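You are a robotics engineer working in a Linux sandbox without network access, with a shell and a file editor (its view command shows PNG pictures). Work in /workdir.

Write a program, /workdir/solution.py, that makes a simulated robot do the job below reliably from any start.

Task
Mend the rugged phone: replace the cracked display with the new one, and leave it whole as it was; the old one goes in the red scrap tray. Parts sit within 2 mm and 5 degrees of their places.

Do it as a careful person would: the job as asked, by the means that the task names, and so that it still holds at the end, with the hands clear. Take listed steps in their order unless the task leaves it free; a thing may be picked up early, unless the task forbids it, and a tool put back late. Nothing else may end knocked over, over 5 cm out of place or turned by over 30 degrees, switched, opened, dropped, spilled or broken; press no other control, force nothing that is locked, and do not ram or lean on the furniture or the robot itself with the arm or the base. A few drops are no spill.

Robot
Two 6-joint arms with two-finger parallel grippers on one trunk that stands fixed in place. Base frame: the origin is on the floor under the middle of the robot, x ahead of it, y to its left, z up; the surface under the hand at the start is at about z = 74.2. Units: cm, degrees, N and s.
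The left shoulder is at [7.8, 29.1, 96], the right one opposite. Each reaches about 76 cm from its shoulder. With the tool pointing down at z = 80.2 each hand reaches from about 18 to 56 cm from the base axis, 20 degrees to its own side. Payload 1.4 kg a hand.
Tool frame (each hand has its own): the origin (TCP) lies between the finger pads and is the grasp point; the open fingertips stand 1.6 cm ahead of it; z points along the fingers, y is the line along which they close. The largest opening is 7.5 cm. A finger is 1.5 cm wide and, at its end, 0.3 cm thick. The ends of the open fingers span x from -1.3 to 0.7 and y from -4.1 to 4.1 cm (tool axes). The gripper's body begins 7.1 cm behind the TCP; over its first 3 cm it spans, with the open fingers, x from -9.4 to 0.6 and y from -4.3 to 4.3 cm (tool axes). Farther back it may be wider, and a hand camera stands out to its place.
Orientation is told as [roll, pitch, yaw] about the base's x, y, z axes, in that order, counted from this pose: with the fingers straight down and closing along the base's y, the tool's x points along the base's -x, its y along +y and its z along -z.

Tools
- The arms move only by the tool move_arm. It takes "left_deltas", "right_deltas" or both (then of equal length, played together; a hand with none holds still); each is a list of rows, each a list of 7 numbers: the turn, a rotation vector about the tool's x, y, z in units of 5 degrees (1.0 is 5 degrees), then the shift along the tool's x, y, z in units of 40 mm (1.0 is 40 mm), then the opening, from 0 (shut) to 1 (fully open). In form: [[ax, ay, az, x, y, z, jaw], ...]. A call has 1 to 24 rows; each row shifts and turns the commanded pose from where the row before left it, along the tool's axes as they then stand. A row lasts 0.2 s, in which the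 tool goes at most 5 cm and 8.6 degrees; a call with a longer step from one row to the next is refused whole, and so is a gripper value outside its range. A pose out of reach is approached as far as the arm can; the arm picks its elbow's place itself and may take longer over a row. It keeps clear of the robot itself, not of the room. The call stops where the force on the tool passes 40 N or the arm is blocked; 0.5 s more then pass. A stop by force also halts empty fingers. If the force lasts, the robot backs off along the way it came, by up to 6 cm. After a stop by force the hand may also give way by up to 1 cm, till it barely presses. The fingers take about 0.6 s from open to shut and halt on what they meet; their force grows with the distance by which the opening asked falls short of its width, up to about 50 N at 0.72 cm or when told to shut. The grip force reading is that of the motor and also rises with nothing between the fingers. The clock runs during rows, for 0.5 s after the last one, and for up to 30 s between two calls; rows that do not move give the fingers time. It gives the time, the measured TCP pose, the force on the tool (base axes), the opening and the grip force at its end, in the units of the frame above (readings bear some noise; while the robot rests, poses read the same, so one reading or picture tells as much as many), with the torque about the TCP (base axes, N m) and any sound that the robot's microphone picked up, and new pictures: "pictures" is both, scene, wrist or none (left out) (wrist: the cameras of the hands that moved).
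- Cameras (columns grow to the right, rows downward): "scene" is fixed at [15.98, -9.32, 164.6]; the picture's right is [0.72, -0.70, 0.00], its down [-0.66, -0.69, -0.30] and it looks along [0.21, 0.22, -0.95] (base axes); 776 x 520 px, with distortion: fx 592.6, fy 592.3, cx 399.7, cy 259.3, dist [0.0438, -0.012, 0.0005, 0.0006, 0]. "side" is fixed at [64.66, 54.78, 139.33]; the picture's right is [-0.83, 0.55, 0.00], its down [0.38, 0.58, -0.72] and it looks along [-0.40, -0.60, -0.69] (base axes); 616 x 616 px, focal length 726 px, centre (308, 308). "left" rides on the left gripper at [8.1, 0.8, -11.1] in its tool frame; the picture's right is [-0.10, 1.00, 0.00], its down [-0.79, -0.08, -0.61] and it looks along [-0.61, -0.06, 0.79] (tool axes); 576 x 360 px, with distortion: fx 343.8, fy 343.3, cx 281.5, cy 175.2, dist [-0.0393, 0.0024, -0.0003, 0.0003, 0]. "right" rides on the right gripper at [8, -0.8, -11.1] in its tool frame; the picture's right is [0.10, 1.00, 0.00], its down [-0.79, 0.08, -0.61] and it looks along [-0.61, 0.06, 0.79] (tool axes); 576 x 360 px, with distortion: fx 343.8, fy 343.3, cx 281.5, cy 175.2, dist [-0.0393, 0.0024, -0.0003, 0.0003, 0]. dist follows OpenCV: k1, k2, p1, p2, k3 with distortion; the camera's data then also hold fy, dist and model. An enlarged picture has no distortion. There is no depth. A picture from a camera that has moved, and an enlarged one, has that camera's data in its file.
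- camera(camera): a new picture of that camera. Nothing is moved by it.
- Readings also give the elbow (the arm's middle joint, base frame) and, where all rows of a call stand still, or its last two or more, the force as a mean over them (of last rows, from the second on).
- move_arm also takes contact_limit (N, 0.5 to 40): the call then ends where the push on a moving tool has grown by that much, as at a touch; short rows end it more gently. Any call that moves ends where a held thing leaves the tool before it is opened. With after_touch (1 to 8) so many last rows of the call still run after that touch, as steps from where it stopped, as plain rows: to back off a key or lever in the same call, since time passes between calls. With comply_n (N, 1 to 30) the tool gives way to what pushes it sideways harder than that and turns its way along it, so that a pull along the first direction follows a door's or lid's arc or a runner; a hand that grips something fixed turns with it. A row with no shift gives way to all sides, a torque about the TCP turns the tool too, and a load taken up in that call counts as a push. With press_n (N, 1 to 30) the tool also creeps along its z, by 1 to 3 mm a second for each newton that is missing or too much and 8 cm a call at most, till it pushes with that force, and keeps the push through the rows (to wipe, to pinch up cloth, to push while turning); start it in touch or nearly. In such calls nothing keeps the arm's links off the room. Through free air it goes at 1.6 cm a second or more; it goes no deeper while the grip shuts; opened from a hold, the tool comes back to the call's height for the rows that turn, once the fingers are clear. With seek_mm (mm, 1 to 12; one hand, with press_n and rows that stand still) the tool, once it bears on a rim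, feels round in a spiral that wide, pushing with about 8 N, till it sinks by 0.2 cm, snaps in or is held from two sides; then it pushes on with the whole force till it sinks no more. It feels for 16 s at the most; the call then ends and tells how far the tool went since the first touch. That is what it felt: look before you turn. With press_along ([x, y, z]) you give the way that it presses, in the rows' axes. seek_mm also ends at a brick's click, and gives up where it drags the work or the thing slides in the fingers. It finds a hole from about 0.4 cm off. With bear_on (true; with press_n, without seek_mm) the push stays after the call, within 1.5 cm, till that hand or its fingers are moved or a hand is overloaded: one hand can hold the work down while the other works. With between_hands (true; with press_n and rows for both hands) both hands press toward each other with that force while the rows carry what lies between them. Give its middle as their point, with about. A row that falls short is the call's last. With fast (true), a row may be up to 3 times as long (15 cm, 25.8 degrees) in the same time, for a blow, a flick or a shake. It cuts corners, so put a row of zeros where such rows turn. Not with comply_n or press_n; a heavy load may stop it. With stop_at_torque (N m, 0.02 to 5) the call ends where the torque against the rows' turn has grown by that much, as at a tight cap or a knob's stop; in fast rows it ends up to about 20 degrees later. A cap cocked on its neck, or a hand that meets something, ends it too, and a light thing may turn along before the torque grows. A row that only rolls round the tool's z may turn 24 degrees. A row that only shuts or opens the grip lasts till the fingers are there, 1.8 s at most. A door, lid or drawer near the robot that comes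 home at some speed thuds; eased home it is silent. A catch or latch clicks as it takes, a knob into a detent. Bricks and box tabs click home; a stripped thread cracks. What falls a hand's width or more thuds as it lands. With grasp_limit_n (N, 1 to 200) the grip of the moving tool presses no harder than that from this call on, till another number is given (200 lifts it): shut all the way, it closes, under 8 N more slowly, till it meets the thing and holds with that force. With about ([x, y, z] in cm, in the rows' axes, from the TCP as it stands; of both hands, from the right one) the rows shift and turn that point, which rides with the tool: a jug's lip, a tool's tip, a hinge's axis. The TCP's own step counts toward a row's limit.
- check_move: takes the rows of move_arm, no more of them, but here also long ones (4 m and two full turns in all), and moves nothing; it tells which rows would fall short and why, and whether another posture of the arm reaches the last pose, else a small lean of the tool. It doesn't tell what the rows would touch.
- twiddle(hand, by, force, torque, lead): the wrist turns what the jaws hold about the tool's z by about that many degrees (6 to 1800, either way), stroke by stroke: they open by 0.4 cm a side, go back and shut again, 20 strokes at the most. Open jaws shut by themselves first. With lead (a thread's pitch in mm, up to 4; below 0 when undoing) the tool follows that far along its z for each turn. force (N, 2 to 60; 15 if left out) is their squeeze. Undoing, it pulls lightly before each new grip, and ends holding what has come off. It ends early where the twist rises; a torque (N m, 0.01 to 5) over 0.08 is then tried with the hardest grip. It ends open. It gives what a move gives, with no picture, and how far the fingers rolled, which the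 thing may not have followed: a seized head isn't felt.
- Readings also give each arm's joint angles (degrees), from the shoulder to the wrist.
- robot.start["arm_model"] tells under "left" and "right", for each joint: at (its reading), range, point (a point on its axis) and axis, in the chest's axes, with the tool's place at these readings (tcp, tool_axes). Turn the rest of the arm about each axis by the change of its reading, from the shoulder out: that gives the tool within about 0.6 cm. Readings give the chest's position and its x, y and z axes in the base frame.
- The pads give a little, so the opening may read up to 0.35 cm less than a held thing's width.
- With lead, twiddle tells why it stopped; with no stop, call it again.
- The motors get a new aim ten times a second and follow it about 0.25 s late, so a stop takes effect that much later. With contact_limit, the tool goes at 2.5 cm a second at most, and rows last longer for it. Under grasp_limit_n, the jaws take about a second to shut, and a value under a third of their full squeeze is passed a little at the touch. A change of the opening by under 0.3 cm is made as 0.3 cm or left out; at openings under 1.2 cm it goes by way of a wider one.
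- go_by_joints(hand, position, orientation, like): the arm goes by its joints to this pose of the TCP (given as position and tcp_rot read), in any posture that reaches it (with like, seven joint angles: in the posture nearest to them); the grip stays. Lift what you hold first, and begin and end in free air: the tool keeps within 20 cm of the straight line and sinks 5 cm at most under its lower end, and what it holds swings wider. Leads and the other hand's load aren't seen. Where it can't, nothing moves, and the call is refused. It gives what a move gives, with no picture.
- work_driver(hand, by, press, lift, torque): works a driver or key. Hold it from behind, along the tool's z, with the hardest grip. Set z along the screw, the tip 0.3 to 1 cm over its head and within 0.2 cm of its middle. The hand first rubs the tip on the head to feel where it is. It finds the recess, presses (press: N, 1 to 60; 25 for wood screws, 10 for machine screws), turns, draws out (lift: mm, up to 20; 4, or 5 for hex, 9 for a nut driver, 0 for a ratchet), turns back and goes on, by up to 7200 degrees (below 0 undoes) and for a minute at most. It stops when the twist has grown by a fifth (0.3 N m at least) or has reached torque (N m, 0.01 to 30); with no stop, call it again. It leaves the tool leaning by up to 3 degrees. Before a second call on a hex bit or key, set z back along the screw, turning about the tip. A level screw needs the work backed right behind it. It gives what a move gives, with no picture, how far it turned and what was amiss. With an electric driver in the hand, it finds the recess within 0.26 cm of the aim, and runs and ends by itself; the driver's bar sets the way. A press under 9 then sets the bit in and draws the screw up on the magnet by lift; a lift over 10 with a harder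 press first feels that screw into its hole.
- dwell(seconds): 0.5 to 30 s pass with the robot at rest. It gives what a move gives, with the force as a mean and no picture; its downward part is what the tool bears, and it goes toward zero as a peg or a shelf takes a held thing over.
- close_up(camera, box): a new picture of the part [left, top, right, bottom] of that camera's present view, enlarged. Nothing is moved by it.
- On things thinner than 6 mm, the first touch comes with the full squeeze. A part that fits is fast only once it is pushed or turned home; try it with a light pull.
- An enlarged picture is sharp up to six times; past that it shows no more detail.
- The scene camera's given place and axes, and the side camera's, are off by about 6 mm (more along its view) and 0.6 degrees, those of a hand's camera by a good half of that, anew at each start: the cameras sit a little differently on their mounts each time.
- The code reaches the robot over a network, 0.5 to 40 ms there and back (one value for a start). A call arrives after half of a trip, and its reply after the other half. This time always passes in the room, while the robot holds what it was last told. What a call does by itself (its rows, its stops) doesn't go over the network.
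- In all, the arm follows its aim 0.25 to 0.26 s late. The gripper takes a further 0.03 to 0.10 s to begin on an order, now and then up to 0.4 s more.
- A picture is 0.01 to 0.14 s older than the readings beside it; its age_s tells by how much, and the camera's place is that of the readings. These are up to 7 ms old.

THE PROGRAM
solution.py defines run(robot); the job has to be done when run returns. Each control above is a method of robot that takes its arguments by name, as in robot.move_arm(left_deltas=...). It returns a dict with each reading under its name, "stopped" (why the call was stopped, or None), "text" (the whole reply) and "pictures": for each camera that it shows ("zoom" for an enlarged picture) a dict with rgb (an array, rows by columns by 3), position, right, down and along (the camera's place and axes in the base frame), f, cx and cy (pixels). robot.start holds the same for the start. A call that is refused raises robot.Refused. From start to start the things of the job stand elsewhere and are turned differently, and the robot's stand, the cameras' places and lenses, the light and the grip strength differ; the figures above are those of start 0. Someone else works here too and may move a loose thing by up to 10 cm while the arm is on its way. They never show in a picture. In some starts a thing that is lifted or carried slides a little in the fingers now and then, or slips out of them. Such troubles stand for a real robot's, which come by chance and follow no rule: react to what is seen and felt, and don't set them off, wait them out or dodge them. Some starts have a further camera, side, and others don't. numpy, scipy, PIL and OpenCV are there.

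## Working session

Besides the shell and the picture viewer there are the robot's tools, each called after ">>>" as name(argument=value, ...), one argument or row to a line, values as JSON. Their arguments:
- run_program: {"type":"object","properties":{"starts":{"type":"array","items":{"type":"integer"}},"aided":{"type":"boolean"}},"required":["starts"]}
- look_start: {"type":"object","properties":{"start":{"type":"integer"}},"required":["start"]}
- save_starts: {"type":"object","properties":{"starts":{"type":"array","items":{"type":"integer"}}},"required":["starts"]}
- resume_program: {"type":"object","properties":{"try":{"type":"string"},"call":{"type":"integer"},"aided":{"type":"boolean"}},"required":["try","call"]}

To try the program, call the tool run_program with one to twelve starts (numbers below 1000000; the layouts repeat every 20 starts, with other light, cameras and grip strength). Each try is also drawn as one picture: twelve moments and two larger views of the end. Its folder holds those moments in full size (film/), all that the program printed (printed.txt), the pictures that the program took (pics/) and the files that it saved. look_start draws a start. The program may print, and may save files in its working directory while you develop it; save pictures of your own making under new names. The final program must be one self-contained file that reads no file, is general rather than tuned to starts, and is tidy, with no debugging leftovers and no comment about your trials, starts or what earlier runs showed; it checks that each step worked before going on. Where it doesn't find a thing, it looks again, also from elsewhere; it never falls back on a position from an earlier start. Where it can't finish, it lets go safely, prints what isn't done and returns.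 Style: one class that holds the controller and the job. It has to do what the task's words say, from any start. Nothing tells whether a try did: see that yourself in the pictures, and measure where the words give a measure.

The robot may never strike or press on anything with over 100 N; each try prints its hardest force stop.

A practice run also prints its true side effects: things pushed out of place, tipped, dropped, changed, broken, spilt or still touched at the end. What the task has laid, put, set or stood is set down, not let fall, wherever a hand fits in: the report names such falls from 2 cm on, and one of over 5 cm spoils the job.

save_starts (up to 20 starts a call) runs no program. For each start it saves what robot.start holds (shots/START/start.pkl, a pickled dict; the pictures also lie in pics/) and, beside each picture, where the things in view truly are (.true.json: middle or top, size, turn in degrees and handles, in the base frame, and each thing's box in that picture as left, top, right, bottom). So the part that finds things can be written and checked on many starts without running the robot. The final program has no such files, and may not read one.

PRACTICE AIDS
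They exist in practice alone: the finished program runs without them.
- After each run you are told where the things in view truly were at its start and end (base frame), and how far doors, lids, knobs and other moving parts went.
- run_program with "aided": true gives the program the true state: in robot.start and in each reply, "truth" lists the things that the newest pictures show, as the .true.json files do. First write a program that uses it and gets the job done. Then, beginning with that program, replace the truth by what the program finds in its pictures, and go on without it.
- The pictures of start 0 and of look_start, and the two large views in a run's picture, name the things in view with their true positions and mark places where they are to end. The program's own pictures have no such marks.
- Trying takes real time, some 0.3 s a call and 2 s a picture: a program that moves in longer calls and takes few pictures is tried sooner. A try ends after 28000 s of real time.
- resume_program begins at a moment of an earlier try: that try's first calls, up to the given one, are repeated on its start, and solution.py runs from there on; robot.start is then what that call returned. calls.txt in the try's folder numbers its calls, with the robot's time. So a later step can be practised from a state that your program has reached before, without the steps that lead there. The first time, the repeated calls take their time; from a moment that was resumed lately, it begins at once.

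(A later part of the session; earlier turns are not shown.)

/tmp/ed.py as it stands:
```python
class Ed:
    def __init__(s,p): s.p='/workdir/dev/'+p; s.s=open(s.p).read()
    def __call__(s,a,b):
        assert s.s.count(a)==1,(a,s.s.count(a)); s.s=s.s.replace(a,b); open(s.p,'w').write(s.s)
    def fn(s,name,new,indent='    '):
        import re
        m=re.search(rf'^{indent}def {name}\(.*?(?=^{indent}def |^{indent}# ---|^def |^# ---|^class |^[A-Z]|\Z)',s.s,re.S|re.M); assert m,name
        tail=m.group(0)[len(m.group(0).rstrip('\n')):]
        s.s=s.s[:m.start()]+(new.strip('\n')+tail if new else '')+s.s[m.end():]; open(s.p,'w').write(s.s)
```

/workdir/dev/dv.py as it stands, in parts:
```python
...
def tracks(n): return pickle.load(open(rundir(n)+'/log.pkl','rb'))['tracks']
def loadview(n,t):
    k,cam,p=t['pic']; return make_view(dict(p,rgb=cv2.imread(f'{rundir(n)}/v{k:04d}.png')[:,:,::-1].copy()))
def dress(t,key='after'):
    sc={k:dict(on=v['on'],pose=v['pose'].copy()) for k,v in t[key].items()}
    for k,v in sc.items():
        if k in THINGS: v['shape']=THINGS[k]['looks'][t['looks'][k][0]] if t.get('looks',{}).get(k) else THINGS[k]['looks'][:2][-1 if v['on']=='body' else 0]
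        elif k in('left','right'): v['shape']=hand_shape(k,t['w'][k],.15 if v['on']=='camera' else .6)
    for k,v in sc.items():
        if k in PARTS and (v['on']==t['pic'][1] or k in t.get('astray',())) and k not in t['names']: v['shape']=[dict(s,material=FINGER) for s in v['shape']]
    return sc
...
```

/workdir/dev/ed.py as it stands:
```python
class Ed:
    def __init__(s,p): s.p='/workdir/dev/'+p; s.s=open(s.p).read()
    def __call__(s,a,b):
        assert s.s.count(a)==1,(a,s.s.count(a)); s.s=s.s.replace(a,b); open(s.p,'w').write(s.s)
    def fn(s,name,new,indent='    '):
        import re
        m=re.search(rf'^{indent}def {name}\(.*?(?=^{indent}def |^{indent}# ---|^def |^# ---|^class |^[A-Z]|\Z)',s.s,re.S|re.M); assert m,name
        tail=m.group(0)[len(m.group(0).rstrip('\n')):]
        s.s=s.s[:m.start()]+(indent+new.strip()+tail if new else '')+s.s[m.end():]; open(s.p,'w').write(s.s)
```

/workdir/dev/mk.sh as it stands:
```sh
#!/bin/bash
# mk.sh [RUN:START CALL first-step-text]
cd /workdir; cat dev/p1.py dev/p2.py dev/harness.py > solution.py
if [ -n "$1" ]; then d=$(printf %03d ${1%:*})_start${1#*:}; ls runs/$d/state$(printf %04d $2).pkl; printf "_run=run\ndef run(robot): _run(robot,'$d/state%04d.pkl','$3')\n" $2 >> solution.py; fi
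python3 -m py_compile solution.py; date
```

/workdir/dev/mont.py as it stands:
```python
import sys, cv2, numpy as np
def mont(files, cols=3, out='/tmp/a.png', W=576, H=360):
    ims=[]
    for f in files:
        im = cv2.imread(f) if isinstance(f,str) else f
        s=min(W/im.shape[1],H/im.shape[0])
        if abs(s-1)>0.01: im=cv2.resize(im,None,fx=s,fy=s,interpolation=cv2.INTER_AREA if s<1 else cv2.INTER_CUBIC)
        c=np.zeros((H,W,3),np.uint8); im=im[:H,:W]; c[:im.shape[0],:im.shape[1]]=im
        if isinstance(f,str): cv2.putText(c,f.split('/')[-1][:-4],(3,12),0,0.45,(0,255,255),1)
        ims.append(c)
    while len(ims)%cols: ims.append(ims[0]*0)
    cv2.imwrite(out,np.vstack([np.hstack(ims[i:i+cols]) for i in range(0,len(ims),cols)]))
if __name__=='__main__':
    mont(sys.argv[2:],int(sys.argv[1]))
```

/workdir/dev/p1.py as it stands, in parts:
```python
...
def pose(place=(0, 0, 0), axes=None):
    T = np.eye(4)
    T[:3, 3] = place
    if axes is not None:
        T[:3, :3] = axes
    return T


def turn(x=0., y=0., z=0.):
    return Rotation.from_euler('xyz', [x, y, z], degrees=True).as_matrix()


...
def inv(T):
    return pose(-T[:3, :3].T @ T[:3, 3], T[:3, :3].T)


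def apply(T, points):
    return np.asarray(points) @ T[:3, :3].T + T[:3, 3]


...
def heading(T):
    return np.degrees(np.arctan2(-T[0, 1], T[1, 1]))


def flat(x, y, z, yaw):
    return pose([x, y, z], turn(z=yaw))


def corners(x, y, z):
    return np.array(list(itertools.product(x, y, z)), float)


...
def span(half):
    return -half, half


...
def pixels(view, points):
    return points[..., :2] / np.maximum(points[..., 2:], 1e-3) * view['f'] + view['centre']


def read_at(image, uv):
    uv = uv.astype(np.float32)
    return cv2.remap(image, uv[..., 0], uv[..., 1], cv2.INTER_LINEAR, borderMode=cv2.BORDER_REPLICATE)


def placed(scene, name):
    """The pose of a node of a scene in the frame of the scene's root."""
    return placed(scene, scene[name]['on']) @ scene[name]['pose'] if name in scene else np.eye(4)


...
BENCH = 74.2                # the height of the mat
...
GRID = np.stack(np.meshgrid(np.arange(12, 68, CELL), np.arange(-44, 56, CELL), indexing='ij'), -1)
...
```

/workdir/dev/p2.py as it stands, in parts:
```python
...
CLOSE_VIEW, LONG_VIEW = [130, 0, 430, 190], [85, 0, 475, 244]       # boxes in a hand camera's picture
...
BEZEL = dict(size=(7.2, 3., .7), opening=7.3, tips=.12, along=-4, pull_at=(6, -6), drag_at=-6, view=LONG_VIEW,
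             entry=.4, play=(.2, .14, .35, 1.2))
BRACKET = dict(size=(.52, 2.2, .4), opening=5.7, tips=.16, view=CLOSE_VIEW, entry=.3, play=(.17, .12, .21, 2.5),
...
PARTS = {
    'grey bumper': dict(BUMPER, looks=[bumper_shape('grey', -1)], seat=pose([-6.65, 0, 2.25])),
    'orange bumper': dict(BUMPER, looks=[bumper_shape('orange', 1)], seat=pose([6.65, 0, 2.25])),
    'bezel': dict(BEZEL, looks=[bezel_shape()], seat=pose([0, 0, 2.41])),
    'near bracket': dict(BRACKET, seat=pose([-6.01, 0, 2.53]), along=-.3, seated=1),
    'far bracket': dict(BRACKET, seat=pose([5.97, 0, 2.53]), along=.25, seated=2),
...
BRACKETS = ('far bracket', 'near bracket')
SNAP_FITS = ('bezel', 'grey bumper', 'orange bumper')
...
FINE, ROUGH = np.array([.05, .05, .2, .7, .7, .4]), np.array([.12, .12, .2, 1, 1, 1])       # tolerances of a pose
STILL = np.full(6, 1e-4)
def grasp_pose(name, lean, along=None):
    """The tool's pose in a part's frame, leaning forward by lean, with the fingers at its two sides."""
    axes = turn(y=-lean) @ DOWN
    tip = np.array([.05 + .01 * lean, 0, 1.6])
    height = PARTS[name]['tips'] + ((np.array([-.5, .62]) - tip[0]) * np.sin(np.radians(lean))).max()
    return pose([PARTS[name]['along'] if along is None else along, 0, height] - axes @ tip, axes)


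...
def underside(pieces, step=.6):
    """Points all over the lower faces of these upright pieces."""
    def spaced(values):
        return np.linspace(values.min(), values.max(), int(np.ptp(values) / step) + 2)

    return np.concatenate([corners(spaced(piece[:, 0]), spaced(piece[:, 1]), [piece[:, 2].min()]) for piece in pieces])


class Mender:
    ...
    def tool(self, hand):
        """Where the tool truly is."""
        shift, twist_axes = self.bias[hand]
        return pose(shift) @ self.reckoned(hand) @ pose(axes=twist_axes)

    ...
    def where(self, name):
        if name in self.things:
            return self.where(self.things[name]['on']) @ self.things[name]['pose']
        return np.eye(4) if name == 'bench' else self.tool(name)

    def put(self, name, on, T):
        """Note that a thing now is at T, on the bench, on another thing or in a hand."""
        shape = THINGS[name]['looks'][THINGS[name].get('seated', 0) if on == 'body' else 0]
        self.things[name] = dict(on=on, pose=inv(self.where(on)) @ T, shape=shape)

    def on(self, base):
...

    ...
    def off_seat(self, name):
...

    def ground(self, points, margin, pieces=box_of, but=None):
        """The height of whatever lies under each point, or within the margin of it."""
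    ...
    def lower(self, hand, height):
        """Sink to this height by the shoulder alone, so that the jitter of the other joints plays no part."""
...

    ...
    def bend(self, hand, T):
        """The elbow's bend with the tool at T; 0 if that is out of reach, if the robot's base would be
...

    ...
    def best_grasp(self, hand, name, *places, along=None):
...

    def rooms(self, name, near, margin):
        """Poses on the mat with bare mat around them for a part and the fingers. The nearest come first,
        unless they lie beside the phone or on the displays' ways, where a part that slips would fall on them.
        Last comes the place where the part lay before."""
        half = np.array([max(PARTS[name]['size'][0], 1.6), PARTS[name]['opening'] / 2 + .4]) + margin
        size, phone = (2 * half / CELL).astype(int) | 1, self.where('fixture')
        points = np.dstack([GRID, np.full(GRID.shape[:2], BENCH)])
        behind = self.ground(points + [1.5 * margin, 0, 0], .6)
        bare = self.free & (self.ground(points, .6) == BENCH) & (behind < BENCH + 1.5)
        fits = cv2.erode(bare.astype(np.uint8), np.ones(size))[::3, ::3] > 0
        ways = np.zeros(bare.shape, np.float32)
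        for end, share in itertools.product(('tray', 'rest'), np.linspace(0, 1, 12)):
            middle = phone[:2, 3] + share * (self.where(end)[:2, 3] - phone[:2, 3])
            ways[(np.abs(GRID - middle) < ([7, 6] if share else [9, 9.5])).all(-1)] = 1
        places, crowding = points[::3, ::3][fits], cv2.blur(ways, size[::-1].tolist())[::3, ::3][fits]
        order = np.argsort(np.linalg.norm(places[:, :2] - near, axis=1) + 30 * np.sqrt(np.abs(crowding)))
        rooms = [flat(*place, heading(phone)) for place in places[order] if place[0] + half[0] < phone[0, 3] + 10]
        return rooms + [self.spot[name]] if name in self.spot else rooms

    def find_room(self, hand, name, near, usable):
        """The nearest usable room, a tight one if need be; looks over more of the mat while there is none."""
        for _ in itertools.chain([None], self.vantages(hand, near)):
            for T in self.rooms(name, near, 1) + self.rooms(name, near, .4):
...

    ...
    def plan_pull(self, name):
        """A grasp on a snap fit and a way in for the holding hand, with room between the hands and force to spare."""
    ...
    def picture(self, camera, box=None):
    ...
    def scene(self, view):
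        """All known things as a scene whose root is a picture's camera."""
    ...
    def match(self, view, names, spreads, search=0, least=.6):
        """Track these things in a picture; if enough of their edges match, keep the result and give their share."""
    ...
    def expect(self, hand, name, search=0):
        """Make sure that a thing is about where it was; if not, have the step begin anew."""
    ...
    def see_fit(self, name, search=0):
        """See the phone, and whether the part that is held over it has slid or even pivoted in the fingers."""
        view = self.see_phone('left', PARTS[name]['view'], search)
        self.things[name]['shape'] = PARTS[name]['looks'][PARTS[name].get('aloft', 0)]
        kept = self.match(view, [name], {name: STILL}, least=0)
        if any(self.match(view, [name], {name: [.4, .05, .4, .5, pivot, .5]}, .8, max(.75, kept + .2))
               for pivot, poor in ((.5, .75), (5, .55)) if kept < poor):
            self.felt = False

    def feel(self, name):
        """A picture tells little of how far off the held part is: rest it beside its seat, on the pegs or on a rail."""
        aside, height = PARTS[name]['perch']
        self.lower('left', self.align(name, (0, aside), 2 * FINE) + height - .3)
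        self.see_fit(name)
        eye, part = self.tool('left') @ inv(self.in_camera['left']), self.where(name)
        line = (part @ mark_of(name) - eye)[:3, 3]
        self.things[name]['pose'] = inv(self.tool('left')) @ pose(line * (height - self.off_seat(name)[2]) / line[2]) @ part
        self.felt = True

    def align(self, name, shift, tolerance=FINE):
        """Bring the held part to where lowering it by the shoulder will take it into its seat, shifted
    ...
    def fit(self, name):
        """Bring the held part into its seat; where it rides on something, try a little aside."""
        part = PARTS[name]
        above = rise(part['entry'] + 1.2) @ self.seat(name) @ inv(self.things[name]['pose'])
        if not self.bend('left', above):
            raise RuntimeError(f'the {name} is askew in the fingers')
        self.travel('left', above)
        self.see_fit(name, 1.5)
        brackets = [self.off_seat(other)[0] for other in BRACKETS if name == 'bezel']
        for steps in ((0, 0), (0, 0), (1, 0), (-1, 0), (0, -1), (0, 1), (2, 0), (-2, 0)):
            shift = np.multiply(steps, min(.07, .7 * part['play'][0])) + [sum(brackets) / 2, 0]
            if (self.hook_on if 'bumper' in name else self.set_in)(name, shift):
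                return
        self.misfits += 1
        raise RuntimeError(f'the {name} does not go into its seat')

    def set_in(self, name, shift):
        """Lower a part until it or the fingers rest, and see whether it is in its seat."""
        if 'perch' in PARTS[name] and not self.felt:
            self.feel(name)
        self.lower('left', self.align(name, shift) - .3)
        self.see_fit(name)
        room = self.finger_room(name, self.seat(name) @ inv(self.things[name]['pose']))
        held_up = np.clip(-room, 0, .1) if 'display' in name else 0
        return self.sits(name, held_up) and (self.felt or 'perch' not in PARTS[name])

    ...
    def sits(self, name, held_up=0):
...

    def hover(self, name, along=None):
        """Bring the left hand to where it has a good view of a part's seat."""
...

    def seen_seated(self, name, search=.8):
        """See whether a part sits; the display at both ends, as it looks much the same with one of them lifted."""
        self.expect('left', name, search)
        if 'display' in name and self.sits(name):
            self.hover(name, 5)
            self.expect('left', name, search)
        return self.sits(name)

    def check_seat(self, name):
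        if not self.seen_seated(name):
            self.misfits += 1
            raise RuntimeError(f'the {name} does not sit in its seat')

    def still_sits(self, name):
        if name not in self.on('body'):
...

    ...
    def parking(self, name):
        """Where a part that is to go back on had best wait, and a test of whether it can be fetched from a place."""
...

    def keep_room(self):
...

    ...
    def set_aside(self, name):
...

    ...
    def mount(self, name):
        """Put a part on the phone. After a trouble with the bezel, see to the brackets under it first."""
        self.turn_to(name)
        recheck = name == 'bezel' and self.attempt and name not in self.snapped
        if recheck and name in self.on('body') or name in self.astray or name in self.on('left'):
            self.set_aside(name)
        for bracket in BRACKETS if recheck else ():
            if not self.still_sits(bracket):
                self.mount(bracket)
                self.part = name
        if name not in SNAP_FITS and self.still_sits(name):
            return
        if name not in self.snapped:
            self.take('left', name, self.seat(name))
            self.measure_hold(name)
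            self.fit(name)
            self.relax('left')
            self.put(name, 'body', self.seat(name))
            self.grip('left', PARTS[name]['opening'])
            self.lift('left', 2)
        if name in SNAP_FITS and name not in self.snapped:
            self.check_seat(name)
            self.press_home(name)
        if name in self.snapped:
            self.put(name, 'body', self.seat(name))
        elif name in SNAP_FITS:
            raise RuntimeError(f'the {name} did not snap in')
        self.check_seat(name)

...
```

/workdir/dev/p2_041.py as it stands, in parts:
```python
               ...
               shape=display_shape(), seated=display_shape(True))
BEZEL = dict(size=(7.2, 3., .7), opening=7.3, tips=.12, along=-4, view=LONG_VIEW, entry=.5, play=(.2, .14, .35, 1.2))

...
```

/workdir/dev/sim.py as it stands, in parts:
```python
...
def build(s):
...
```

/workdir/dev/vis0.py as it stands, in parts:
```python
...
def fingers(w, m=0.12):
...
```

View /tmp/a.png

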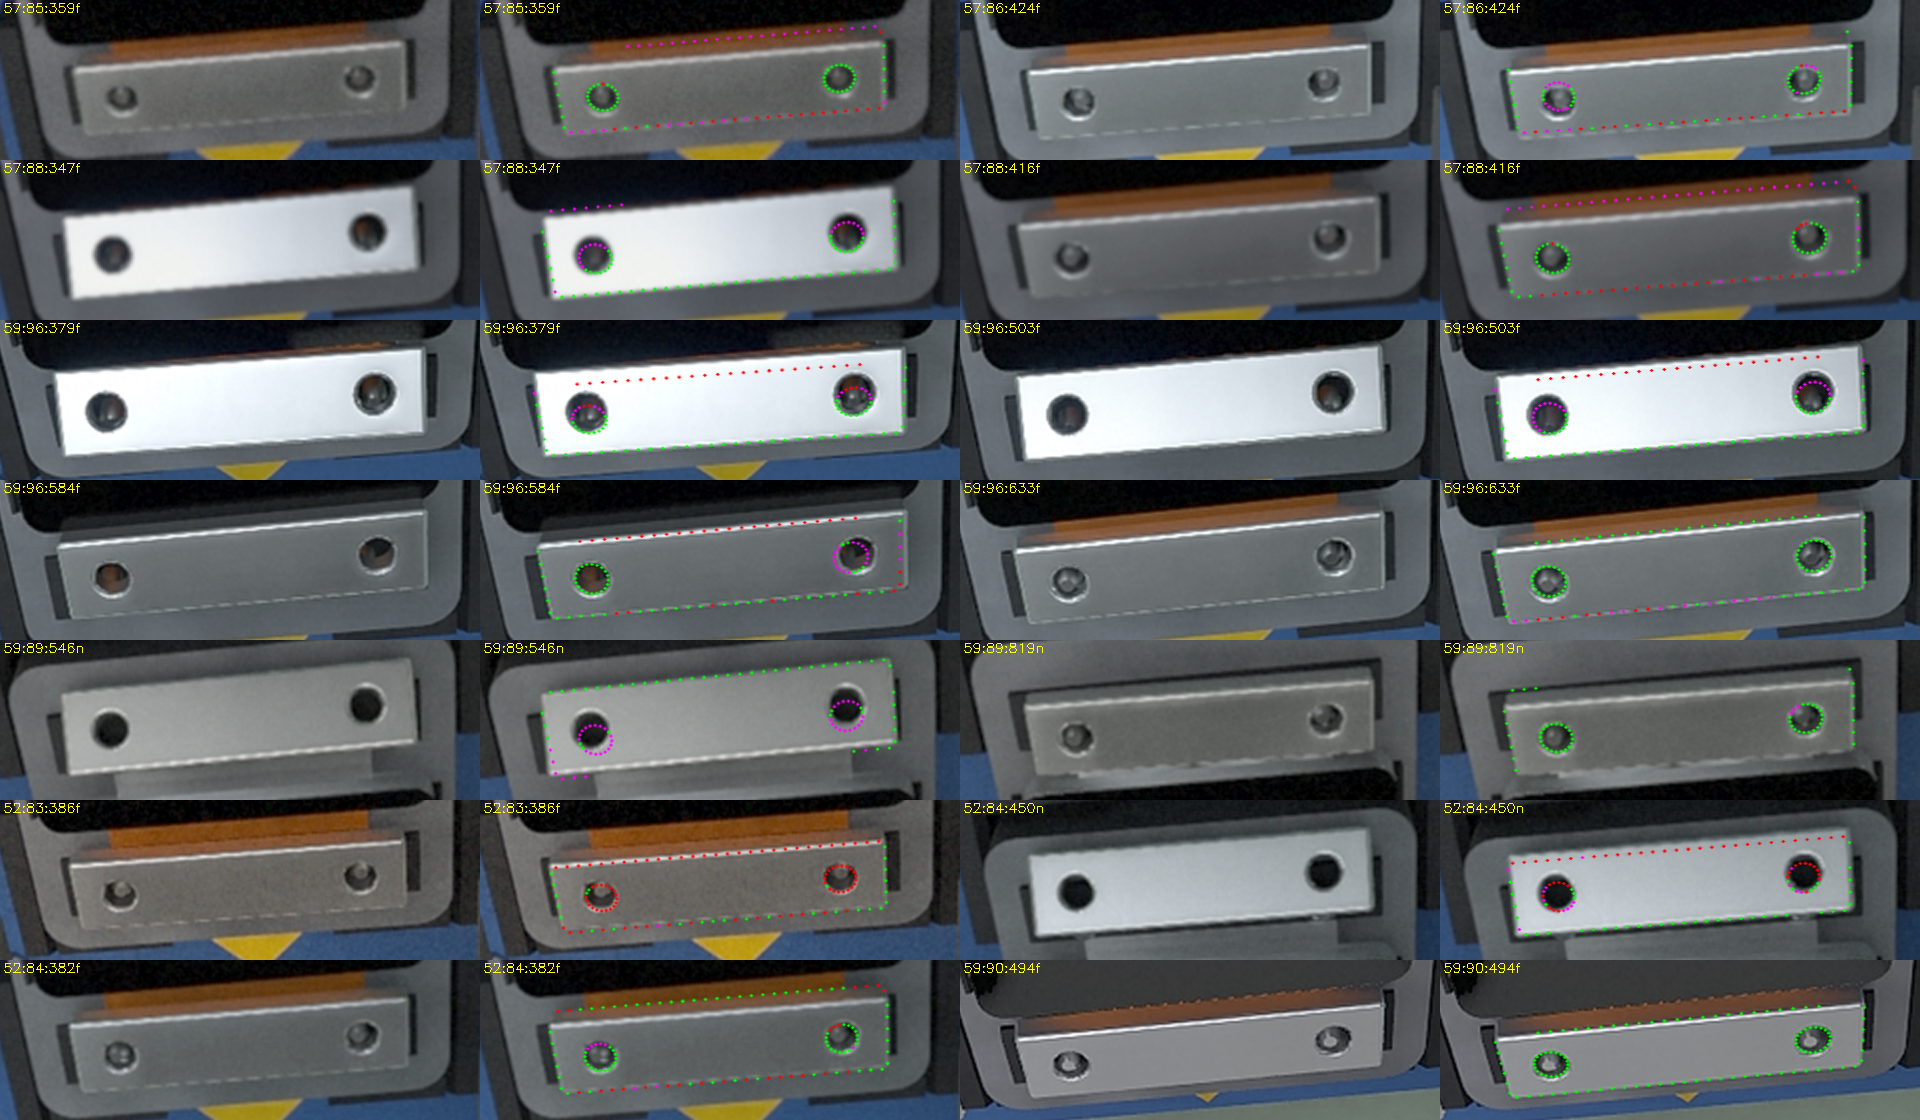

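```bash
cd /workdir; cat /tmp/s1.txt | tail -14;  tail -26 /tmp/s2.txt; cat > /tmp/t.py <<'E'
import sys,re,os; sys.path.insert(0,'/workdir/dev')
from dv import *
def bright(v,T,pts): return read_at(v['rgb'],pixels(v,apply(T,pts))[None]).astype(float)[0]
disc=np.array([[x,y,.39] for x in np.linspace(-.14,.14,7) for y in np.linspace(-.14,.14,7) if x*x+y*y<.0201])
for d in sorted(glob.glob('runs/05[2-9]_*')):
    run=f"{int(d[5:8])}:{d.split('start')[1]}"
    if not os.path.exists(d+'/log.pkl'): continue
    out=[]
    for t in tracks(run):
        n=t['names'][0]
        if 'bracket' in n and t['after'][n]['on']=='body' and t['search']==0 and t['r']>.4:
            v=loadview(run,t); sc=dress(t); T=placed(sc,n)
            holes=[bright(v,T,disc+[0,b*1.59,0]).min(1) for b in(1,-1)]
            top=np.median(bright(v,T,disc+[0,0,0]).min(1))
            out.append(f"{t['pic'][0]}{n[0]}:{min(h.mean() for h in holes)/top:.2f}")
    print(run,' '.join(out))
E
python3 /tmp/t.py
```

```text
  orange bumper  lean   2 rooms  130 at [33.  43.6] hold 3.4 str 7.1 spare -0.7 q [ 49.  60.  92. -30.  71. -94.] apart 2.6 base 13.9
  bezel          lean   0 rooms   45 at [44.4 43.6] hold 2.8 str 7.5 spare -0.3 q [  55.   59.   88.  -19.   88. -100.] apart 3.0 base 10.7
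  near bracket   lean   0 rooms  250 at [44.4 35.8] 
  far bracket    lean   0 rooms  240 at [31.2 10. ] 
  scrap {'left': (56, 58, 56), 'right': (0, 0, 58)} new 58
== layout 14 [43.   9.5]
  grey bumper    lean  27 rooms   45 at [34.2 25.6] hold -0.2 str 13.0 spare 1.4 q [29. 64. 80.  2. 37. 53.] apart 3.0 base 17.2
  orange bumper  lean   5 rooms    0 at [36. 34.] hold 3.3 str 8.1 spare 0.3 q [  39.   52.  114.  -45.   59. -100.] apart 2.5 base 14.4
  bezel          lean  31 rooms   15 at [40.8 -0.8] hold -0.0 str 13.0 spare 1.7 q [33. 68. 56. 37. 49. 38.] apart 1.5 base 20.7
  near bracket   lean   0 rooms   60 at [30.  20.2] 
  far bracket    lean  10 rooms   15 at [31.8 34. ] 
  scrap {'left': (49, 58, 49), 'right': (52, 52, 58)} new 58
== layout 17 [43.   9.5]
  grey bumper    lean  27 rooms    5 at [34.2 22. ] hold -0.2 str 13.0 spare 1.4 q [29. 64. 80.  2. 37. 53.] apart 3.0 base 17.2
  far bracket    lean   0 rooms   15 at [40.8 34.6] 
  scrap {'left': (52, 58, 52), 'right': (55, 55, 58)} new 58
== layout 6 [38.   9.5]
  grey bumper    lean  19 rooms   55 at [40.8 20.2] hold 0.0 str 13.0 spare 1.2 q [32. 59. 92. -7. 35. 55.] apart 2.2 base 13.8
  orange bumper  lean   0 rooms   45 at [45.  20.2] hold 3.4 str 8.7 spare 0.8 q [ 44.  48. 124. -49.  64. -95.] apart 2.5 base 9.4
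  bezel          lean   0 rooms  115 at [37.8 31. ] hold 1.5 str 9.6 spare 0.6 q [ 55.  44. 124. -39.  91. -99.] apart 3.1 base 3.9
  near bracket   lean   0 rooms  125 at [36.6 23.2] 
  far bracket    lean   0 rooms  120 at [29.4 -2.6] 
  scrap {'left': (52, 58, 52), 'right': (55, 55, 58)} new 48
== layout 8 [38.  14.5]
  grey bumper    lean  19 rooms   35 at [40.8 25. ] hold -0.3 str 12.6 spare 1.3 q [37. 63. 84. -8. 39. 64.] apart 2.0 base 13.6
  orange bumper  lean   1 rooms   25 at [30.  27.4] hold 3.2 str 8.3 spare 0.3 q [  49.   49.  112.  -34.   68. -100.] apart 2.7 base 10.0
  bezel          lean   0 rooms   30 at [31.2  4. ] hold 1.5 str 8.8 spare -0.2 q [  58.   48.  114.  -34.   90. -100.] apart 3.4 base 4.7
  near bracket   lean   0 rooms   35 at [30.  39.4] 
  far bracket    lean   0 rooms   35 at [45.  25.6] 
  scrap {'left': (56, 58, 56), 'right': (49, 49, 58)} new 58
== layout 9 [38.  14.5]
  grey bumper    lean  19 rooms   45 at [45.  4.] hold -0.3 str 12.6 spare 1.3 q [37. 63. 84. -8. 39. 64.] apart 2.0 base 13.6
  orange bumper  lean   0 rooms   35 at [30.  4.] hold 3.4 str 8.1 spare 0.3 q [ 49.  50. 113. -40.  68. -92.] apart 2.4 base 9.6
  bezel          lean   0 rooms   50 at [37.8 38.2] hold 2.2 str 8.8 spare 0.5 q [ 57.  49. 112. -32.  91. -99.] apart 3.1 base 5.1
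  near bracket   lean   0 rooms   50 at [34.8  4.6] 
  far bracket    lean   0 rooms   15 at [40.8  4.6] 
  scrap {'left': (56, 58, 56), 'right': (49, 49, 58)} new 58
== layout 15 [38.   4.5]
  grey bumper    lean  19 rooms   35 at [33.6 -6.2] hold 0.0 str 13.0 spare 1.2 q [26. 56. 98. -2. 33. 47.] apart 2.2 base 13.8
  orange bumper  lean   1 rooms    0 at [39.  -6.2] hold 2.2 str 10.3 spare 1.5 q [ 38.  43. 132. -49.  83.  98.] apart 2.4 base 6.6
52:80 195n:0.49 197n:0.40 201n:0.46 219f:0.51 221f:0.59 224f:0.64 359f:0.51 387n:0.52 393f:0.51 396n:0.65 402f:0.49 405n:0.67 411f:0.49 414n:0.60 420f:0.49 423n:0.67 429f:0.49 432n:0.64 438f:0.52 441n:0.65 447f:0.46 450n:0.76 456f:0.52 459n:0.54
52:81 203n:0.68 205n:0.62 214n:0.62 233f:0.70 235f:0.63 241f:0.65 383f:0.73 421n:0.70
52:83 208n:0.58 210n:0.52 213n:0.57 236f:0.58 238f:0.68 241f:0.67 554f:0.73 595n:0.36
52:84 183n:0.67 185n:0.64 190n:0.58 207f:0.70 209f:0.76 213f:0.64 382f:0.63
55:84 862f:0.68
57:85 192n:0.62 194n:0.60 199n:0.59 218f:0.63 220f:0.64 224f:0.88 359f:0.62 406n:0.59
57:86 195n:0.48 197n:0.48 202n:0.52 209n:0.54 230f:inf 239f:5.08 257f:16.56 424f:0.68 496n:0.56
57:87 203n:0.61 205n:0.60 209n:0.60 215n:0.59 235f:0.75 237f:0.70 242f:0.66
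57:88 195n:0.63 197n:0.64 202n:0.58 221f:0.77 223f:0.70 227f:0.69 347f:0.12 354f:0.13 356f:0.12 361f:0.12 416f:0.66 453n:0.66
58:87 198n:0.53 200n:0.61 206n:0.59 226f:0.72 228f:0.74 233f:0.65 430f:0.72 467n:0.67 474n:0.60 476n:0.65 485n:0.71 517n:0.62
58:89 261n:0.53 263n:0.51 266n:0.49 296f:0.78 298f:0.66 305f:0.60 533f:0.58 606n:0.68 659f:0.64 662n:0.76
58:90 194n:0.65 196n:0.59 200n:0.48 219f:0.69 221f:0.61 229f:0.64
58:94 186n:0.55 188n:0.53 193n:0.55 212f:0.60 214f:0.53 221f:0.62 407f:0.70 512n:0.62
59:89 209n:0.69 211n:0.76 214n:0.69 235f:0.56 237f:0.60 242f:0.66 392f:0.59 443n:0.68 543f:0.55 546n:0.15 549n:0.13 553n:0.15 555n:0.13 558n:0.12 657f:0.60 692f:0.53 743f:0.56 819n:0.61
59:90 191n:0.62 193n:0.48 196n:0.47 215f:0.59 217f:0.57 222f:0.61 494f:0.64 528n:0.69
59:96 202n:0.69 204n:0.63 211n:0.55 230f:0.64 232f:0.64 237f:0.69 379f:0.18 415n:0.66 503f:0.14 506f:0.12 510f:0.13 512f:0.12 515f:0.07 584f:0.33 590f:0.32 594f:0.30 598f:0.29 600f:0.34 604f:0.40 633f:0.61 636n:0.59
59:97 186n:0.47 188n:0.40 191n:0.40 236f:0.63 238f:0.63 242f:0.69 248f:0.66
59:98 187n:0.78 189n:0.61 194n:0.64 213f:0.62 215f:0.51 219f:0.68 351f:0.64 394n:0.64
59:99 190n:0.49 192n:0.47 196n:0.45 215f:0.67 217f:0.67 221f:0.66/tmp/t.py:15: RuntimeWarning: divide by zero encountered in scalar divide
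  out.append(f"{t['pic'][0]}{n[0]}:{min(h.mean() for h in holes)/top:.2f}")
```

```bash
cd /workdir; for f in runs/05[789]_*/dev.txt; do echo "== $f $(grep 'seek fixture' $f | cut -c20-35)"; grep -E "(align|sits|measure_hold|press) bezel" $f | cut -c1-150 | sed 's/TRUE.*\] \[/ft [/' ; done
```

```text
== runs/057_start85/dev.txt [38.25  8.23 74.
[421]   measure_hold bezel [-3.99 -0.    1.77]
[432]   align bezel [-0.03  0.  ] -> [-0.05  0.06]
[434]   sits bezel True [ 0.06 -0.01  0.14 -0.11 -0.66  0.37] [0] ft [76.7, 77.5] t0
[438]   sits bezel True [-0.02 -0.01  0.12 -0.2   0.27  0.34] [] ft [76.7, 77.4] t0
[453]   press bezel True [-0.02 -0.01  0.12 -0.2   0.27  0.34]
[455]   sits bezel True [ 0. -0.  0. -0. -0.  0.] [] ft [76.6, 77.3] t0
== runs/057_start86/dev.txt [37.53  8.34 74.
[516]   measure_hold bezel [-4.02 -0.02  1.79]
[522]   align bezel [-0.07  0.  ] -> [-0.12 -0.02]
[524]   sits bezel True [-0.04  0.01  0.12  0.16 -0.46 -0.33] [0] ft [76.7, 77.5] t0
[528]   sits bezel True [-0.04  0.01  0.11 -0.08  0.27 -0.34] [] ft [76.7, 77.4] t0
[543]   press bezel True [-0.04  0.01  0.11 -0.08  0.27 -0.34]
[545]   sits bezel True [-0. -0. -0.  0.  0. -0.] [] ft [76.6, 77.3] t0
== runs/057_start87/dev.txt [48.75  3.48 74.
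== runs/057_start88/dev.txt [37.14 13.24 74.
[471]   measure_hold bezel [-3.73  0.    1.77]
[477]   align bezel [-0.03  0.  ] -> [-0.07  0.02]
[479]   sits bezel True [-0.06  0.02  0.12  0.17  0.03  0.13] [0] ft [76.7, 77.4] t0
[483]   sits bezel True [-0.05  0.01  0.12 -0.06  0.42  0.09] [] ft [76.7, 77.4] t0
[496]   press bezel True [-0.05  0.01  0.12 -0.06  0.42  0.09]
[498]   sits bezel True [ 0. -0.  0. -0. -0.  0.] [] ft [76.6, 77.3] t0
== runs/058_start87/dev.txt [48.75  3.48 74.
[535]   measure_hold bezel [-3.89 -0.02  1.75]
[544]   align bezel [-0.1  0. ] -> [-0.11  0.07]
[546]   sits bezel True [-0.01  0.01  0.11 -0.17 -0.56  0.24] [0] ft [76.6, 77.7] t1
[550]   sits bezel True [-0.03  0.01  0.12 -0.1   0.27  0.14] [] ft [76.7, 77.4] t0
[563]   press bezel True [-0.03  0.01  0.12 -0.1   0.27  0.14]
[565]   sits bezel True [ 0.  0.  0. -0. -0.  0.] [] ft [76.6, 77.3] t0
== runs/058_start89/dev.txt [38.34 15.02 74.
[684]   measure_hold bezel [-3.86  0.05  1.64]
[696]   align bezel [-0.09  0.  ] -> [-0.08  0.03]
[698]   sits bezel True [-0.02 -0.03  0.06  0.07 -0.12  0.18] [0] ft [76.6, 77.6] t1
[702]   sits bezel True [-0.03 -0.03  0.11 -0.05  0.25  0.27] [] ft [76.7, 77.4] t0
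[717]   press bezel True [-0.03 -0.03  0.11 -0.05  0.25  0.27]
[719]   sits bezel True [ 0. -0.  0. -0. -0.  0.] [] ft [76.6, 77.3] t0
== runs/058_start90/dev.txt [43.07  5.48 74.
== runs/058_start94/dev.txt [42.15  9.52 74.
[532]   measure_hold bezel [-4.07 -0.03  1.7 ]
[546]   align bezel [-0.04  0.  ] -> [-0.05  0.  ]
[548]   sits bezel True [-0.04  0.03  0.12 -0.41  0.02  0.05] [0] ft [76.7, 77.5] t0
[552]   sits bezel True [-0.03  0.02  0.09 -0.13  0.19  0.01] [] ft [76.7, 77.4] t0
[566]   press bezel True [-0.03  0.02  0.09 -0.13  0.19  0.01]
[568]   sits bezel True [ 0.  0.  0.  0. -0. -0.] [] ft [76.6, 77.3] t0
== runs/059_start89/dev.txt [38.34 15.02 74.
[462]   measure_hold bezel [-4.2   0.01  1.63]
[475]   align bezel [-0.06  0.  ] -> [-0.03  0.03]
[477]   sits bezel False [-0.21 -0.02  0.42  0.03 -0.32 -0.09] [0] ft [77.0, 77.8] t0
[480]   align bezel [-0.06  0.  ] -> [-0.04 -0.06]
[482]   sits bezel False [-0.14 -0.02  0.45  0.19 -0.08  0.18] [0] ft [77.0, 77.8] t0
[485]   align bezel [0.01 0.  ] -> [-0.03 -0.06]
[487]   sits bezel False [-0.12 -0.11  0.45 -0.09 -0.11 -0.06] [0] ft [77.0, 77.8] t0
[490]   align bezel [-0.13  0.  ] -> [-0.08 -0.01]
[492]   sits bezel False [-0.13 -0.05  0.44  0.04  0.02  0.2 ] [0] ft [77.0, 77.8] t0
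[502]   align bezel [-0.06 -0.07] -> [-0.04 -0.05]
[504]   sits bezel False [-0.13 -0.08  0.45 -0.16  0.14  0.26] [0] ft [77.1, 77.8] t0
[509]   align bezel [-0.06  0.07] -> [-0.03  0.03]
[511]   sits bezel False [ 0.    0.07  0.55  0.16 -0.08 -0.04] [0] ft [77.1, 78.0] t1
[513]   align bezel [0.08 0.  ] -> [0.05 0.02]
[515]   sits bezel False [-0.05 -0.02  0.48 -0.06  0.07 -0.03] [0] ft [77.1, 77.8] t0
[523]   align bezel [-0.2  0. ] -> [-0.14 -0.05]
[525]   sits bezel False [-0.13 -0.06  0.43 -0.08  0.17 -0.42] [0] ft [77.0, 77.8] t0
[838]   measure_hold bezel [-3.94 -0.04  1.74]
[851]   align bezel [-0.06  0.  ] -> [-0.04 -0.03]
[853]   sits bezel False [-0.26 -0.01  0.4   0.14 -0.21  0.19] [0] ft [77.0, 77.8] t1
[856]   align bezel [-0.06  0.  ] -> [-0.02 -0.05]
[858]   sits bezel False [ 0.08 -0.01  0.43  0.27 -0.25 -0.2 ] [0] ft [76.8, 77.8] t1
[868]   align bezel [0.01 0.  ] -> [-0.    0.05]
[870]   sits bezel True [-0.02  0.04  0.2   0.16  0.09  0.21] [0] ft [76.6, 77.6] t1
[874]   sits bezel True [-0.03  0.04  0.11 -0.02  0.28  0.16] [] ft [76.7, 77.4] t0
[889]   press bezel True [-0.03  0.04  0.11 -0.02  0.28  0.16]
[891]   sits bezel True [ 0.  0.  0.  0. -0.  0.] [] ft [76.6, 77.3] t0
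== runs/059_start90/dev.txt [43.07  5.48 74.
[543]   measure_hold bezel [-3.82  0.01  1.7 ]
[551]   align bezel [-0.07  0.  ] -> [-0.08  0.02]
[553]   sits bezel True [-0.05  0.02  0.06 -0.09  0.42 -0.13] [0] ft [76.7, 77.4] t0
[557]   sits bezel True [-0.03  0.02  0.09 -0.05  0.13 -0.1 ] [] ft [76.7, 77.4] t0
[570]   press bezel True [-0.03  0.02  0.09 -0.05  0.13 -0.1 ]
[572]   sits bezel True [ 0. -0.  0.  0. -0. -0.] [] ft [76.6, 77.3] t0
== runs/059_start96/dev.txt [37.48  9.02 74.
[431]   measure_hold bezel [-4.    0.01  1.74]
[443]   align bezel [-0.11  0.  ] -> [-0.07 -0.04]
[445]   sits bezel True [-0.05 -0.01  0.11 -0.21 -0.21 -0.07] [0] ft [76.6, 77.6] t1
[449]   sits bezel True [-0.02 -0.02  0.12 -0.11 -0.37 -0.06] [] ft [76.6, 77.6] t1
[465]   press bezel False [-0.02 -0.02  0.12 -0.11 -0.37 -0.06]
[651]   measure_hold bezel [-4.02  0.    1.68]
[658]   align bezel [-0.05  0.  ] -> [-0.08  0.02]
[660]   sits bezel True [-0.04  0.05  0.13  0.44 -0.24  0.27] [0] ft [76.7, 77.4] t0
[664]   sits bezel True [-0.04  0.04  0.11  0.03  0.18  0.23] [] ft [76.7, 77.4] t0
[678]   press bezel True [-0.04  0.04  0.11  0.03  0.18  0.23]
[680]   sits bezel True [ 0.  0.  0.  0. -0.  0.] [] ft [76.6, 77.3] t0
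== runs/059_start97/dev.txt [42.55  8.55 74.
== runs/059_start98/dev.txt [38.58  4.42 74.
[411]   measure_hold bezel [-3.92 -0.    1.65]
[421]   align bezel [-0.07  0.  ] -> [-0.12  0.  ]
[423]   sits bezel True [-0.12 -0.    0.34  0.38 -0.63 -0.07] [0] ft [76.8, 77.9] t1
[427]   sits bezel True [-0.01 -0.    0.1  -0.08  0.09  0.03] [] ft [76.7, 77.4] t0
[441]   press bezel True [-0.01 -0.    0.1  -0.08  0.09  0.03]
[443]   sits bezel True [ 0. -0.  0.  0. -0. -0.] [] ft [76.6, 77.3] t0
== runs/059_start99/dev.txt [43.7  -0.62 74.
```

```bash
cd /workdir/dev; cat > e46.py <<'E'
from ed import Ed
e=Ed('p2.py')
e.fn('rooms','''def rooms(self, name, near, margin):
        """Poses on the mat with bare mat around them for a part and the fingers. The nearest come first,
        unless they lie beside the phone or on the displays' ways, where a part that slips would fall on them.
        Then come turned poses, in which the hand fits in nearer the robot, and last where the part lay before."""
        def share_of(mask):
            return cv2.filter2D(mask.astype(float), -1, footprint / footprint.sum())[::3, ::3]

        half = np.array([max(PARTS[name]['size'][0], 1.6), PARTS[name]['opening'] / 2 + .4]) + margin
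        phone, points = self.where('fixture'), np.dstack([GRID, np.full(GRID.shape[:2], BENCH)])
        bare = self.free & (self.ground(points, .6) == BENCH) & (GRID[..., 0] < phone[0, 3] + 10)
        ways, rooms = np.zeros(bare.shape, bool), []
        for end, share in itertools.product(('tray', 'rest'), np.linspace(0, 1, 12)):
            middle = phone[:2, 3] + share * (self.where(end)[:2, 3] - phone[:2, 3])
            ways |= (np.abs(GRID - middle) < ([7, 6] if share else [9, 9.5])).all(-1)
        for yaw in (heading(phone), -60):
            axes = turn(z=yaw)
            footprint = (np.abs((GRID[:101, :101] - GRID[50, 50]) @ axes[:2, :2]) < half).all(-1)
            fits = share_of(bare & (self.ground(points + 1.5 * margin * axes[:, 0], .6) < BENCH + 1.5)) > .9999
            places, crowding = points[::3, ::3][fits], share_of(ways)[fits]
            order = np.argsort(np.linalg.norm(places[:, :2] - near, axis=1) + 30 * np.sqrt(np.abs(crowding)))
            rooms += [flat(*place, yaw) for place in places[order]]
        return rooms + [self.spot[name]] if name in self.spot else rooms''')
# depth of held parts
e("""        kept = self.match(view, [name], {name: STILL}, least=0)
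        if any(self.match(view, [name], {name: [.4, .05, .4, .5, pivot, .5]}, .8, max(.75, kept + .2))
""","""        kept, depth = self.match(view, [name], {name: STILL}, least=0), .02 if 'perch' in PARTS[name] else .4
        if any(self.match(view, [name], {name: [.4, .05, depth, .5, pivot, .5]}, .8, max(.75, kept + .2))
""")
e("2 * FINE) + height - .3)","2 * FINE) + height - .6)")
e("self.lower('left', self.align(name, shift) - .3)","self.lower('left', self.align(name, shift) - (.5 if name in BRACKETS else .3))")
# bezel
e("entry=.4, play=(.2, .14, .35, 1.2))","entry=.5, play=(.2, .14, .35, 1.2))")
e("seat=pose([0, 0, 2.41])","seat=pose([-.02, 0, 2.41])")
e("""        brackets = [self.off_seat(other)[0] for other in BRACKETS if name == 'bezel']
""","")
e(" + [sum(brackets) / 2, 0]","")
# tipped brackets
e.fn('seen_seated','''def seen_seated(self, name, search=.8):
        """See whether a part sits; the display at both ends, as it looks much the same with one of them lifted."""
        self.expect('left', name, search)
        if 'display' in name and self.sits(name):
            self.hover(name, 5)
            self.expect('left', name, search)
        return self.sits(name) and (name not in BRACKETS or self.pegs_show(name))

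    def pegs_show(self, name):
        """A bracket that leans on the pegs has much the same outline as one that sits, but dark holes."""
        view, patch = self.picture('left', CLOSE_VIEW), underside([corners(span(.1), span(.1), [.39])], .04)
        points = apply(placed(self.scene(view), name), patch + np.array([[[0, y, 0]] for y in (0, 1.59, -1.59)]))
        top, *holes = read_at(view['rgb'], pixels(view, points)).min(-1).mean(1)
        return min(holes) > .26 * top''')
e("""        if name not in SNAP_FITS and self.still_sits(name):
            return
""","""        if name not in SNAP_FITS and self.still_sits(name):
            return
        if name in BRACKETS and name in self.on('body'):      # it may lean; the mat levels it
            self.set_aside(name)
""")
E
PYTHONPATH=. python3 e46.py; cd ..; cat /tmp/s1.txt | tail -7; tail -22 /tmp/s2.txt; ps aux | grep sim.py | head -3
```

```text
== layout 17 [43.   9.5]
  grey bumper    lean  27 rooms    5 at [34.2 22. ] hold -0.2 str 13.0 spare 1.4 q [29. 64. 80.  2. 37. 53.] apart 3.0 base 17.2
  orange bumper  lean   6 rooms   60 at [33.6 31. ] hold 3.2 str 8.1 spare 0.2 q [ 39.  52. 114. -46.  59. -97.] apart 2.3 base 14.3
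  bezel          lean  31 rooms   15 at [40.8 -0.8] hold 0.2 str 13.0 spare 1.4 q [32. 69. 56. 39. 50. 38.] apart 1.6 base 21.0
  near bracket   lean   0 rooms  100 at [30.  20.2] 
  far bracket    lean  10 rooms   65 at [50.4 21.4] 
  scrap {'left': (49, 58, 49), 'right': (52, 52, 58)} new 58
  grey bumper    lean  19 rooms   35 at [40.8 25. ] hold -0.3 str 12.6 spare 1.3 q [37. 63. 84. -8. 39. 64.] apart 2.0 base 13.6
  orange bumper  lean   1 rooms   25 at [30.  27.4] hold 3.2 str 8.3 spare 0.3 q [  49.   49.  112.  -34.   68. -100.] apart 2.7 base 10.0
  bezel          lean   0 rooms   30 at [31.2  4. ] hold 1.5 str 8.8 spare -0.2 q [  58.   48.  114.  -34.   90. -100.] apart 3.4 base 4.7
  near bracket   lean   0 rooms   35 at [30.  39.4] 
  far bracket    lean   0 rooms   35 at [45.  25.6] 
  scrap {'left': (56, 58, 56), 'right': (49, 49, 58)} new 58
== layout 9 [38.  14.5]
  grey bumper    lean  19 rooms   45 at [45.  4.] hold -0.3 str 12.6 spare 1.3 q [37. 63. 84. -8. 39. 64.] apart 2.0 base 13.6
  orange bumper  lean   0 rooms   35 at [30.  4.] hold 3.4 str 8.1 spare 0.3 q [ 49.  50. 113. -40.  68. -92.] apart 2.4 base 9.6
  bezel          lean   0 rooms   50 at [37.8 38.2] hold 2.2 str 8.8 spare 0.5 q [ 57.  49. 112. -32.  91. -99.] apart 3.1 base 5.1
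  near bracket   lean   0 rooms   50 at [34.8  4.6] 
  far bracket    lean   0 rooms   15 at [40.8  4.6] 
  scrap {'left': (56, 58, 56), 'right': (49, 49, 58)} new 58
== layout 15 [38.   4.5]
  grey bumper    lean  19 rooms   35 at [33.6 -6.2] hold 0.0 str 13.0 spare 1.2 q [26. 56. 98. -2. 33. 47.] apart 2.2 base 13.8
  orange bumper  lean   1 rooms    0 at [39.  -6.2] hold 2.2 str 10.3 spare 1.5 q [ 38.  43. 132. -49.  83.  98.] apart 2.4 base 6.6
  bezel          lean   0 rooms   45 at [37.8 28. ] hold 1.7 str 10.1 spare 1.3 q [  51.   40.  134.  -46.   88. -100.] apart 3.0 base 3.8
  near bracket   lean   0 rooms    0 at [30. -8.] 
  FAILED there is no room on the mat
== layout 16 [38.   9.5]
  grey bumper    lean  19 rooms   20 at [45.  23.2] hold 0.0 str 13.0 spare 1.2 q [32. 59. 92. -7. 35. 55.] apart 2.2 base 13.8
  orange bumper  lean   1 rooms    5 at [43.8 -0.8] hold 3.5 str 8.6 spare 0.9 q [ 44.  48. 124. -51.  64. -96.] apart 2.4 base 9.5
agent    12029  0.0  0.0   4320  2656 ?        S    19:44   0:00 grep sim.py
```

```bash
cd /workdir; sleep 60; cat /tmp/s1.txt /tmp/s2.txt > dev/plans.txt; pkill -f sim.py; cat > dev/sim2.py <<'E'
import sys,re,time; sys.path.insert(0,'/workdir/dev')
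from sim import *
txt=open('/workdir/dev/plans.txt').read()
def leans(s):
    blk=[b for b in txt.split('== layout ') if b.startswith(f'{s} ')][0]
    return {n:float(re.search(n+r'\s+lean\s+(\S+)',blk)[1]) for n in SNAP_FITS}
for s in map(int,sys.argv[1:]):
    m=build(s); L=leans({16:0,18:15}.get(s,s)); out=f'{s:2d} {m.where("fixture")[:2,3]} '
    m.plan_pull=lambda n:(grasp_pose(n,L[n],0 if n!='bezel' else 6 if L[n]<5 else -6),None)
    try:
        m.keep_room()
        for n in list(PARTS)[:5]:
            G=m.plan_pull(n)[0] if n in SNAP_FITS else m.best_grasp('left',n,m.where(n))[0]
            if n=='bezel': m.things.pop('reserve')
            m.put(n,'left',m.tool('left')@inv(G)); near,suits=m.parking(n)
            def usable(T): return min(m.bend('left', pose(shift) @ T @ G) for shift in ([0, 0, 0], [-1, 0, -1.5]))>42 and suits(T)
            t=time.time(); T=m.find_room('left',n,near,usable); t=time.time()-t; roomy=any(np.allclose(T,R) for R in m.rooms(n,near,1))
            if n=='far bracket': left=sum(usable(T) for T in m.rooms(n,near,.4)[::10])*10
            m.put(n,'bench',T)
            out+=f"| {n[:4]} {T[0,3]:.0f},{T[1,3]:.0f}{' turned' if heading(T)<-30 else ''}{'' if roomy else ' tight'} {t:.0f}s"
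        print(out,'spare',left,flush=True)
    except RuntimeError as e: print(out,'FAILED',e,flush=True)
E
export OMP_NUM_THREADS=1; python3 dev/sim2.py 19 1 2 7 10 11 12 13 14 17 > /tmp/s1.txt 2>&1 & python3 dev/sim2.py 15 0 3 4 5 6 8 9 16 18 > /tmp/s2.txt 2>&1; wait; cat /tmp/s1.txt /tmp/s2.txt
```

```text
19 [43.  -0.5] | grey 35,-11 3s| oran 41,-11 4s| beze 43,23 1s| near 34,14 1s| far  31,18 turned 4s spare 130
 1 [43.  -0.5] | grey 49,16 1s| oran 44,23 1s| beze 41,-11 1s| near 40,24 1s| far  49,24 1s spare 440
 2 [43.  -0.5] | grey 50,12 2s| oran 46,11 2s| beze 41,-11 1s| near 31,11 1s| far  42,11 2s spare 270
 7 [48.   4.5] | grey 35,25 1s| oran 55,29 1s| beze 41,-6 1s| near 35,14 1s| far  55,20 1s spare 630
10 [43.   4.5] | grey 35,21 1s| oran 47,29 2s| beze 41,-6 1s| near 31,15 1s| far  39,29 1s spare 460
11 [43.   9.5] | grey 35,24 1s| oran 39,33 1s| beze 41,-1 1s| near 31,20 1s| far  35,33 1s spare 670
12 [48.  14.5] | grey 37,38 1s| oran 53,27 1s| beze 48,38 1s| near 49,30 1s| far  34,9 1s spare 1030
13 [43.  19.5] | grey 49,33 1s| oran 33,44 1s| beze 44,44 1s| near 44,36 1s| far  31,10 1s spare 1040
14 [43.   9.5] | grey 34,26 1s| oran 35,34 turned 2s| beze 41,-1 1s| near 30,21 1s| far  47,20 1s spare 490
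17 [43.   9.5] | grey 34,22 2s| oran 34,31 1s| beze 41,-1 1s| near 30,21 1s| far  50,21 1s spare 500
15 [38.   4.5] | grey 34,-6 3s| oran 39,-6 3s| beze 38,28 1s| near 26,15 turned 3s| far  26,20 turned 3s spare 40
 0 [38.   9.5] | grey 45,-1 2s| oran 30,-1 2s| beze 31,33 1s| near 42,35 2s| far  41,-0 2s spare 240
 3 [38.   9.5] | grey 44,27 1s| oran 40,33 1s| beze 31,-1 1s| near 40,25 1s| far  45,19 1s spare 170
 4 [38.   9.5] | grey 43,33 1s| oran 30,20 1s| beze 32,31 1s| near 34,23 1s| far  29,-3 2s spare 370
 5 [38.   9.5] | grey 45,-1 3s| oran 30,27 1s| beze 31,-1 1s| near 34,35 2s| far  41,35 2s spare 270
 6 [38.   9.5] | grey 41,20 1s| oran 45,20 1s| beze 38,31 1s| near 37,23 1s| far  29,-3 2s spare 390
 8 [38.  14.5] | grey 41,25 2s| oran 30,27 2s| beze 31,4 1s| near 30,39 2s| far  45,26 2s spare 140
 9 [38.  14.5] | grey 45,4 3s| oran 30,4 2s| beze 38,38 1s| near 35,5 2s| far  41,5 2s spare 150
16 [38.   9.5] | grey 45,23 2s| oran 44,-1 2s| beze 31,-1 1s| near 30,20 2s| far  29,35 2s spare 240
18 [38.   4.5] | grey 43,17 1s| oran 38,17 1s| beze 38,27 1s| near 30,-7 2s| far  41,-5 2s spare 140
```

```bash
cd /workdir; dev/mk.sh
```

```text
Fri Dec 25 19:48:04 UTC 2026
```

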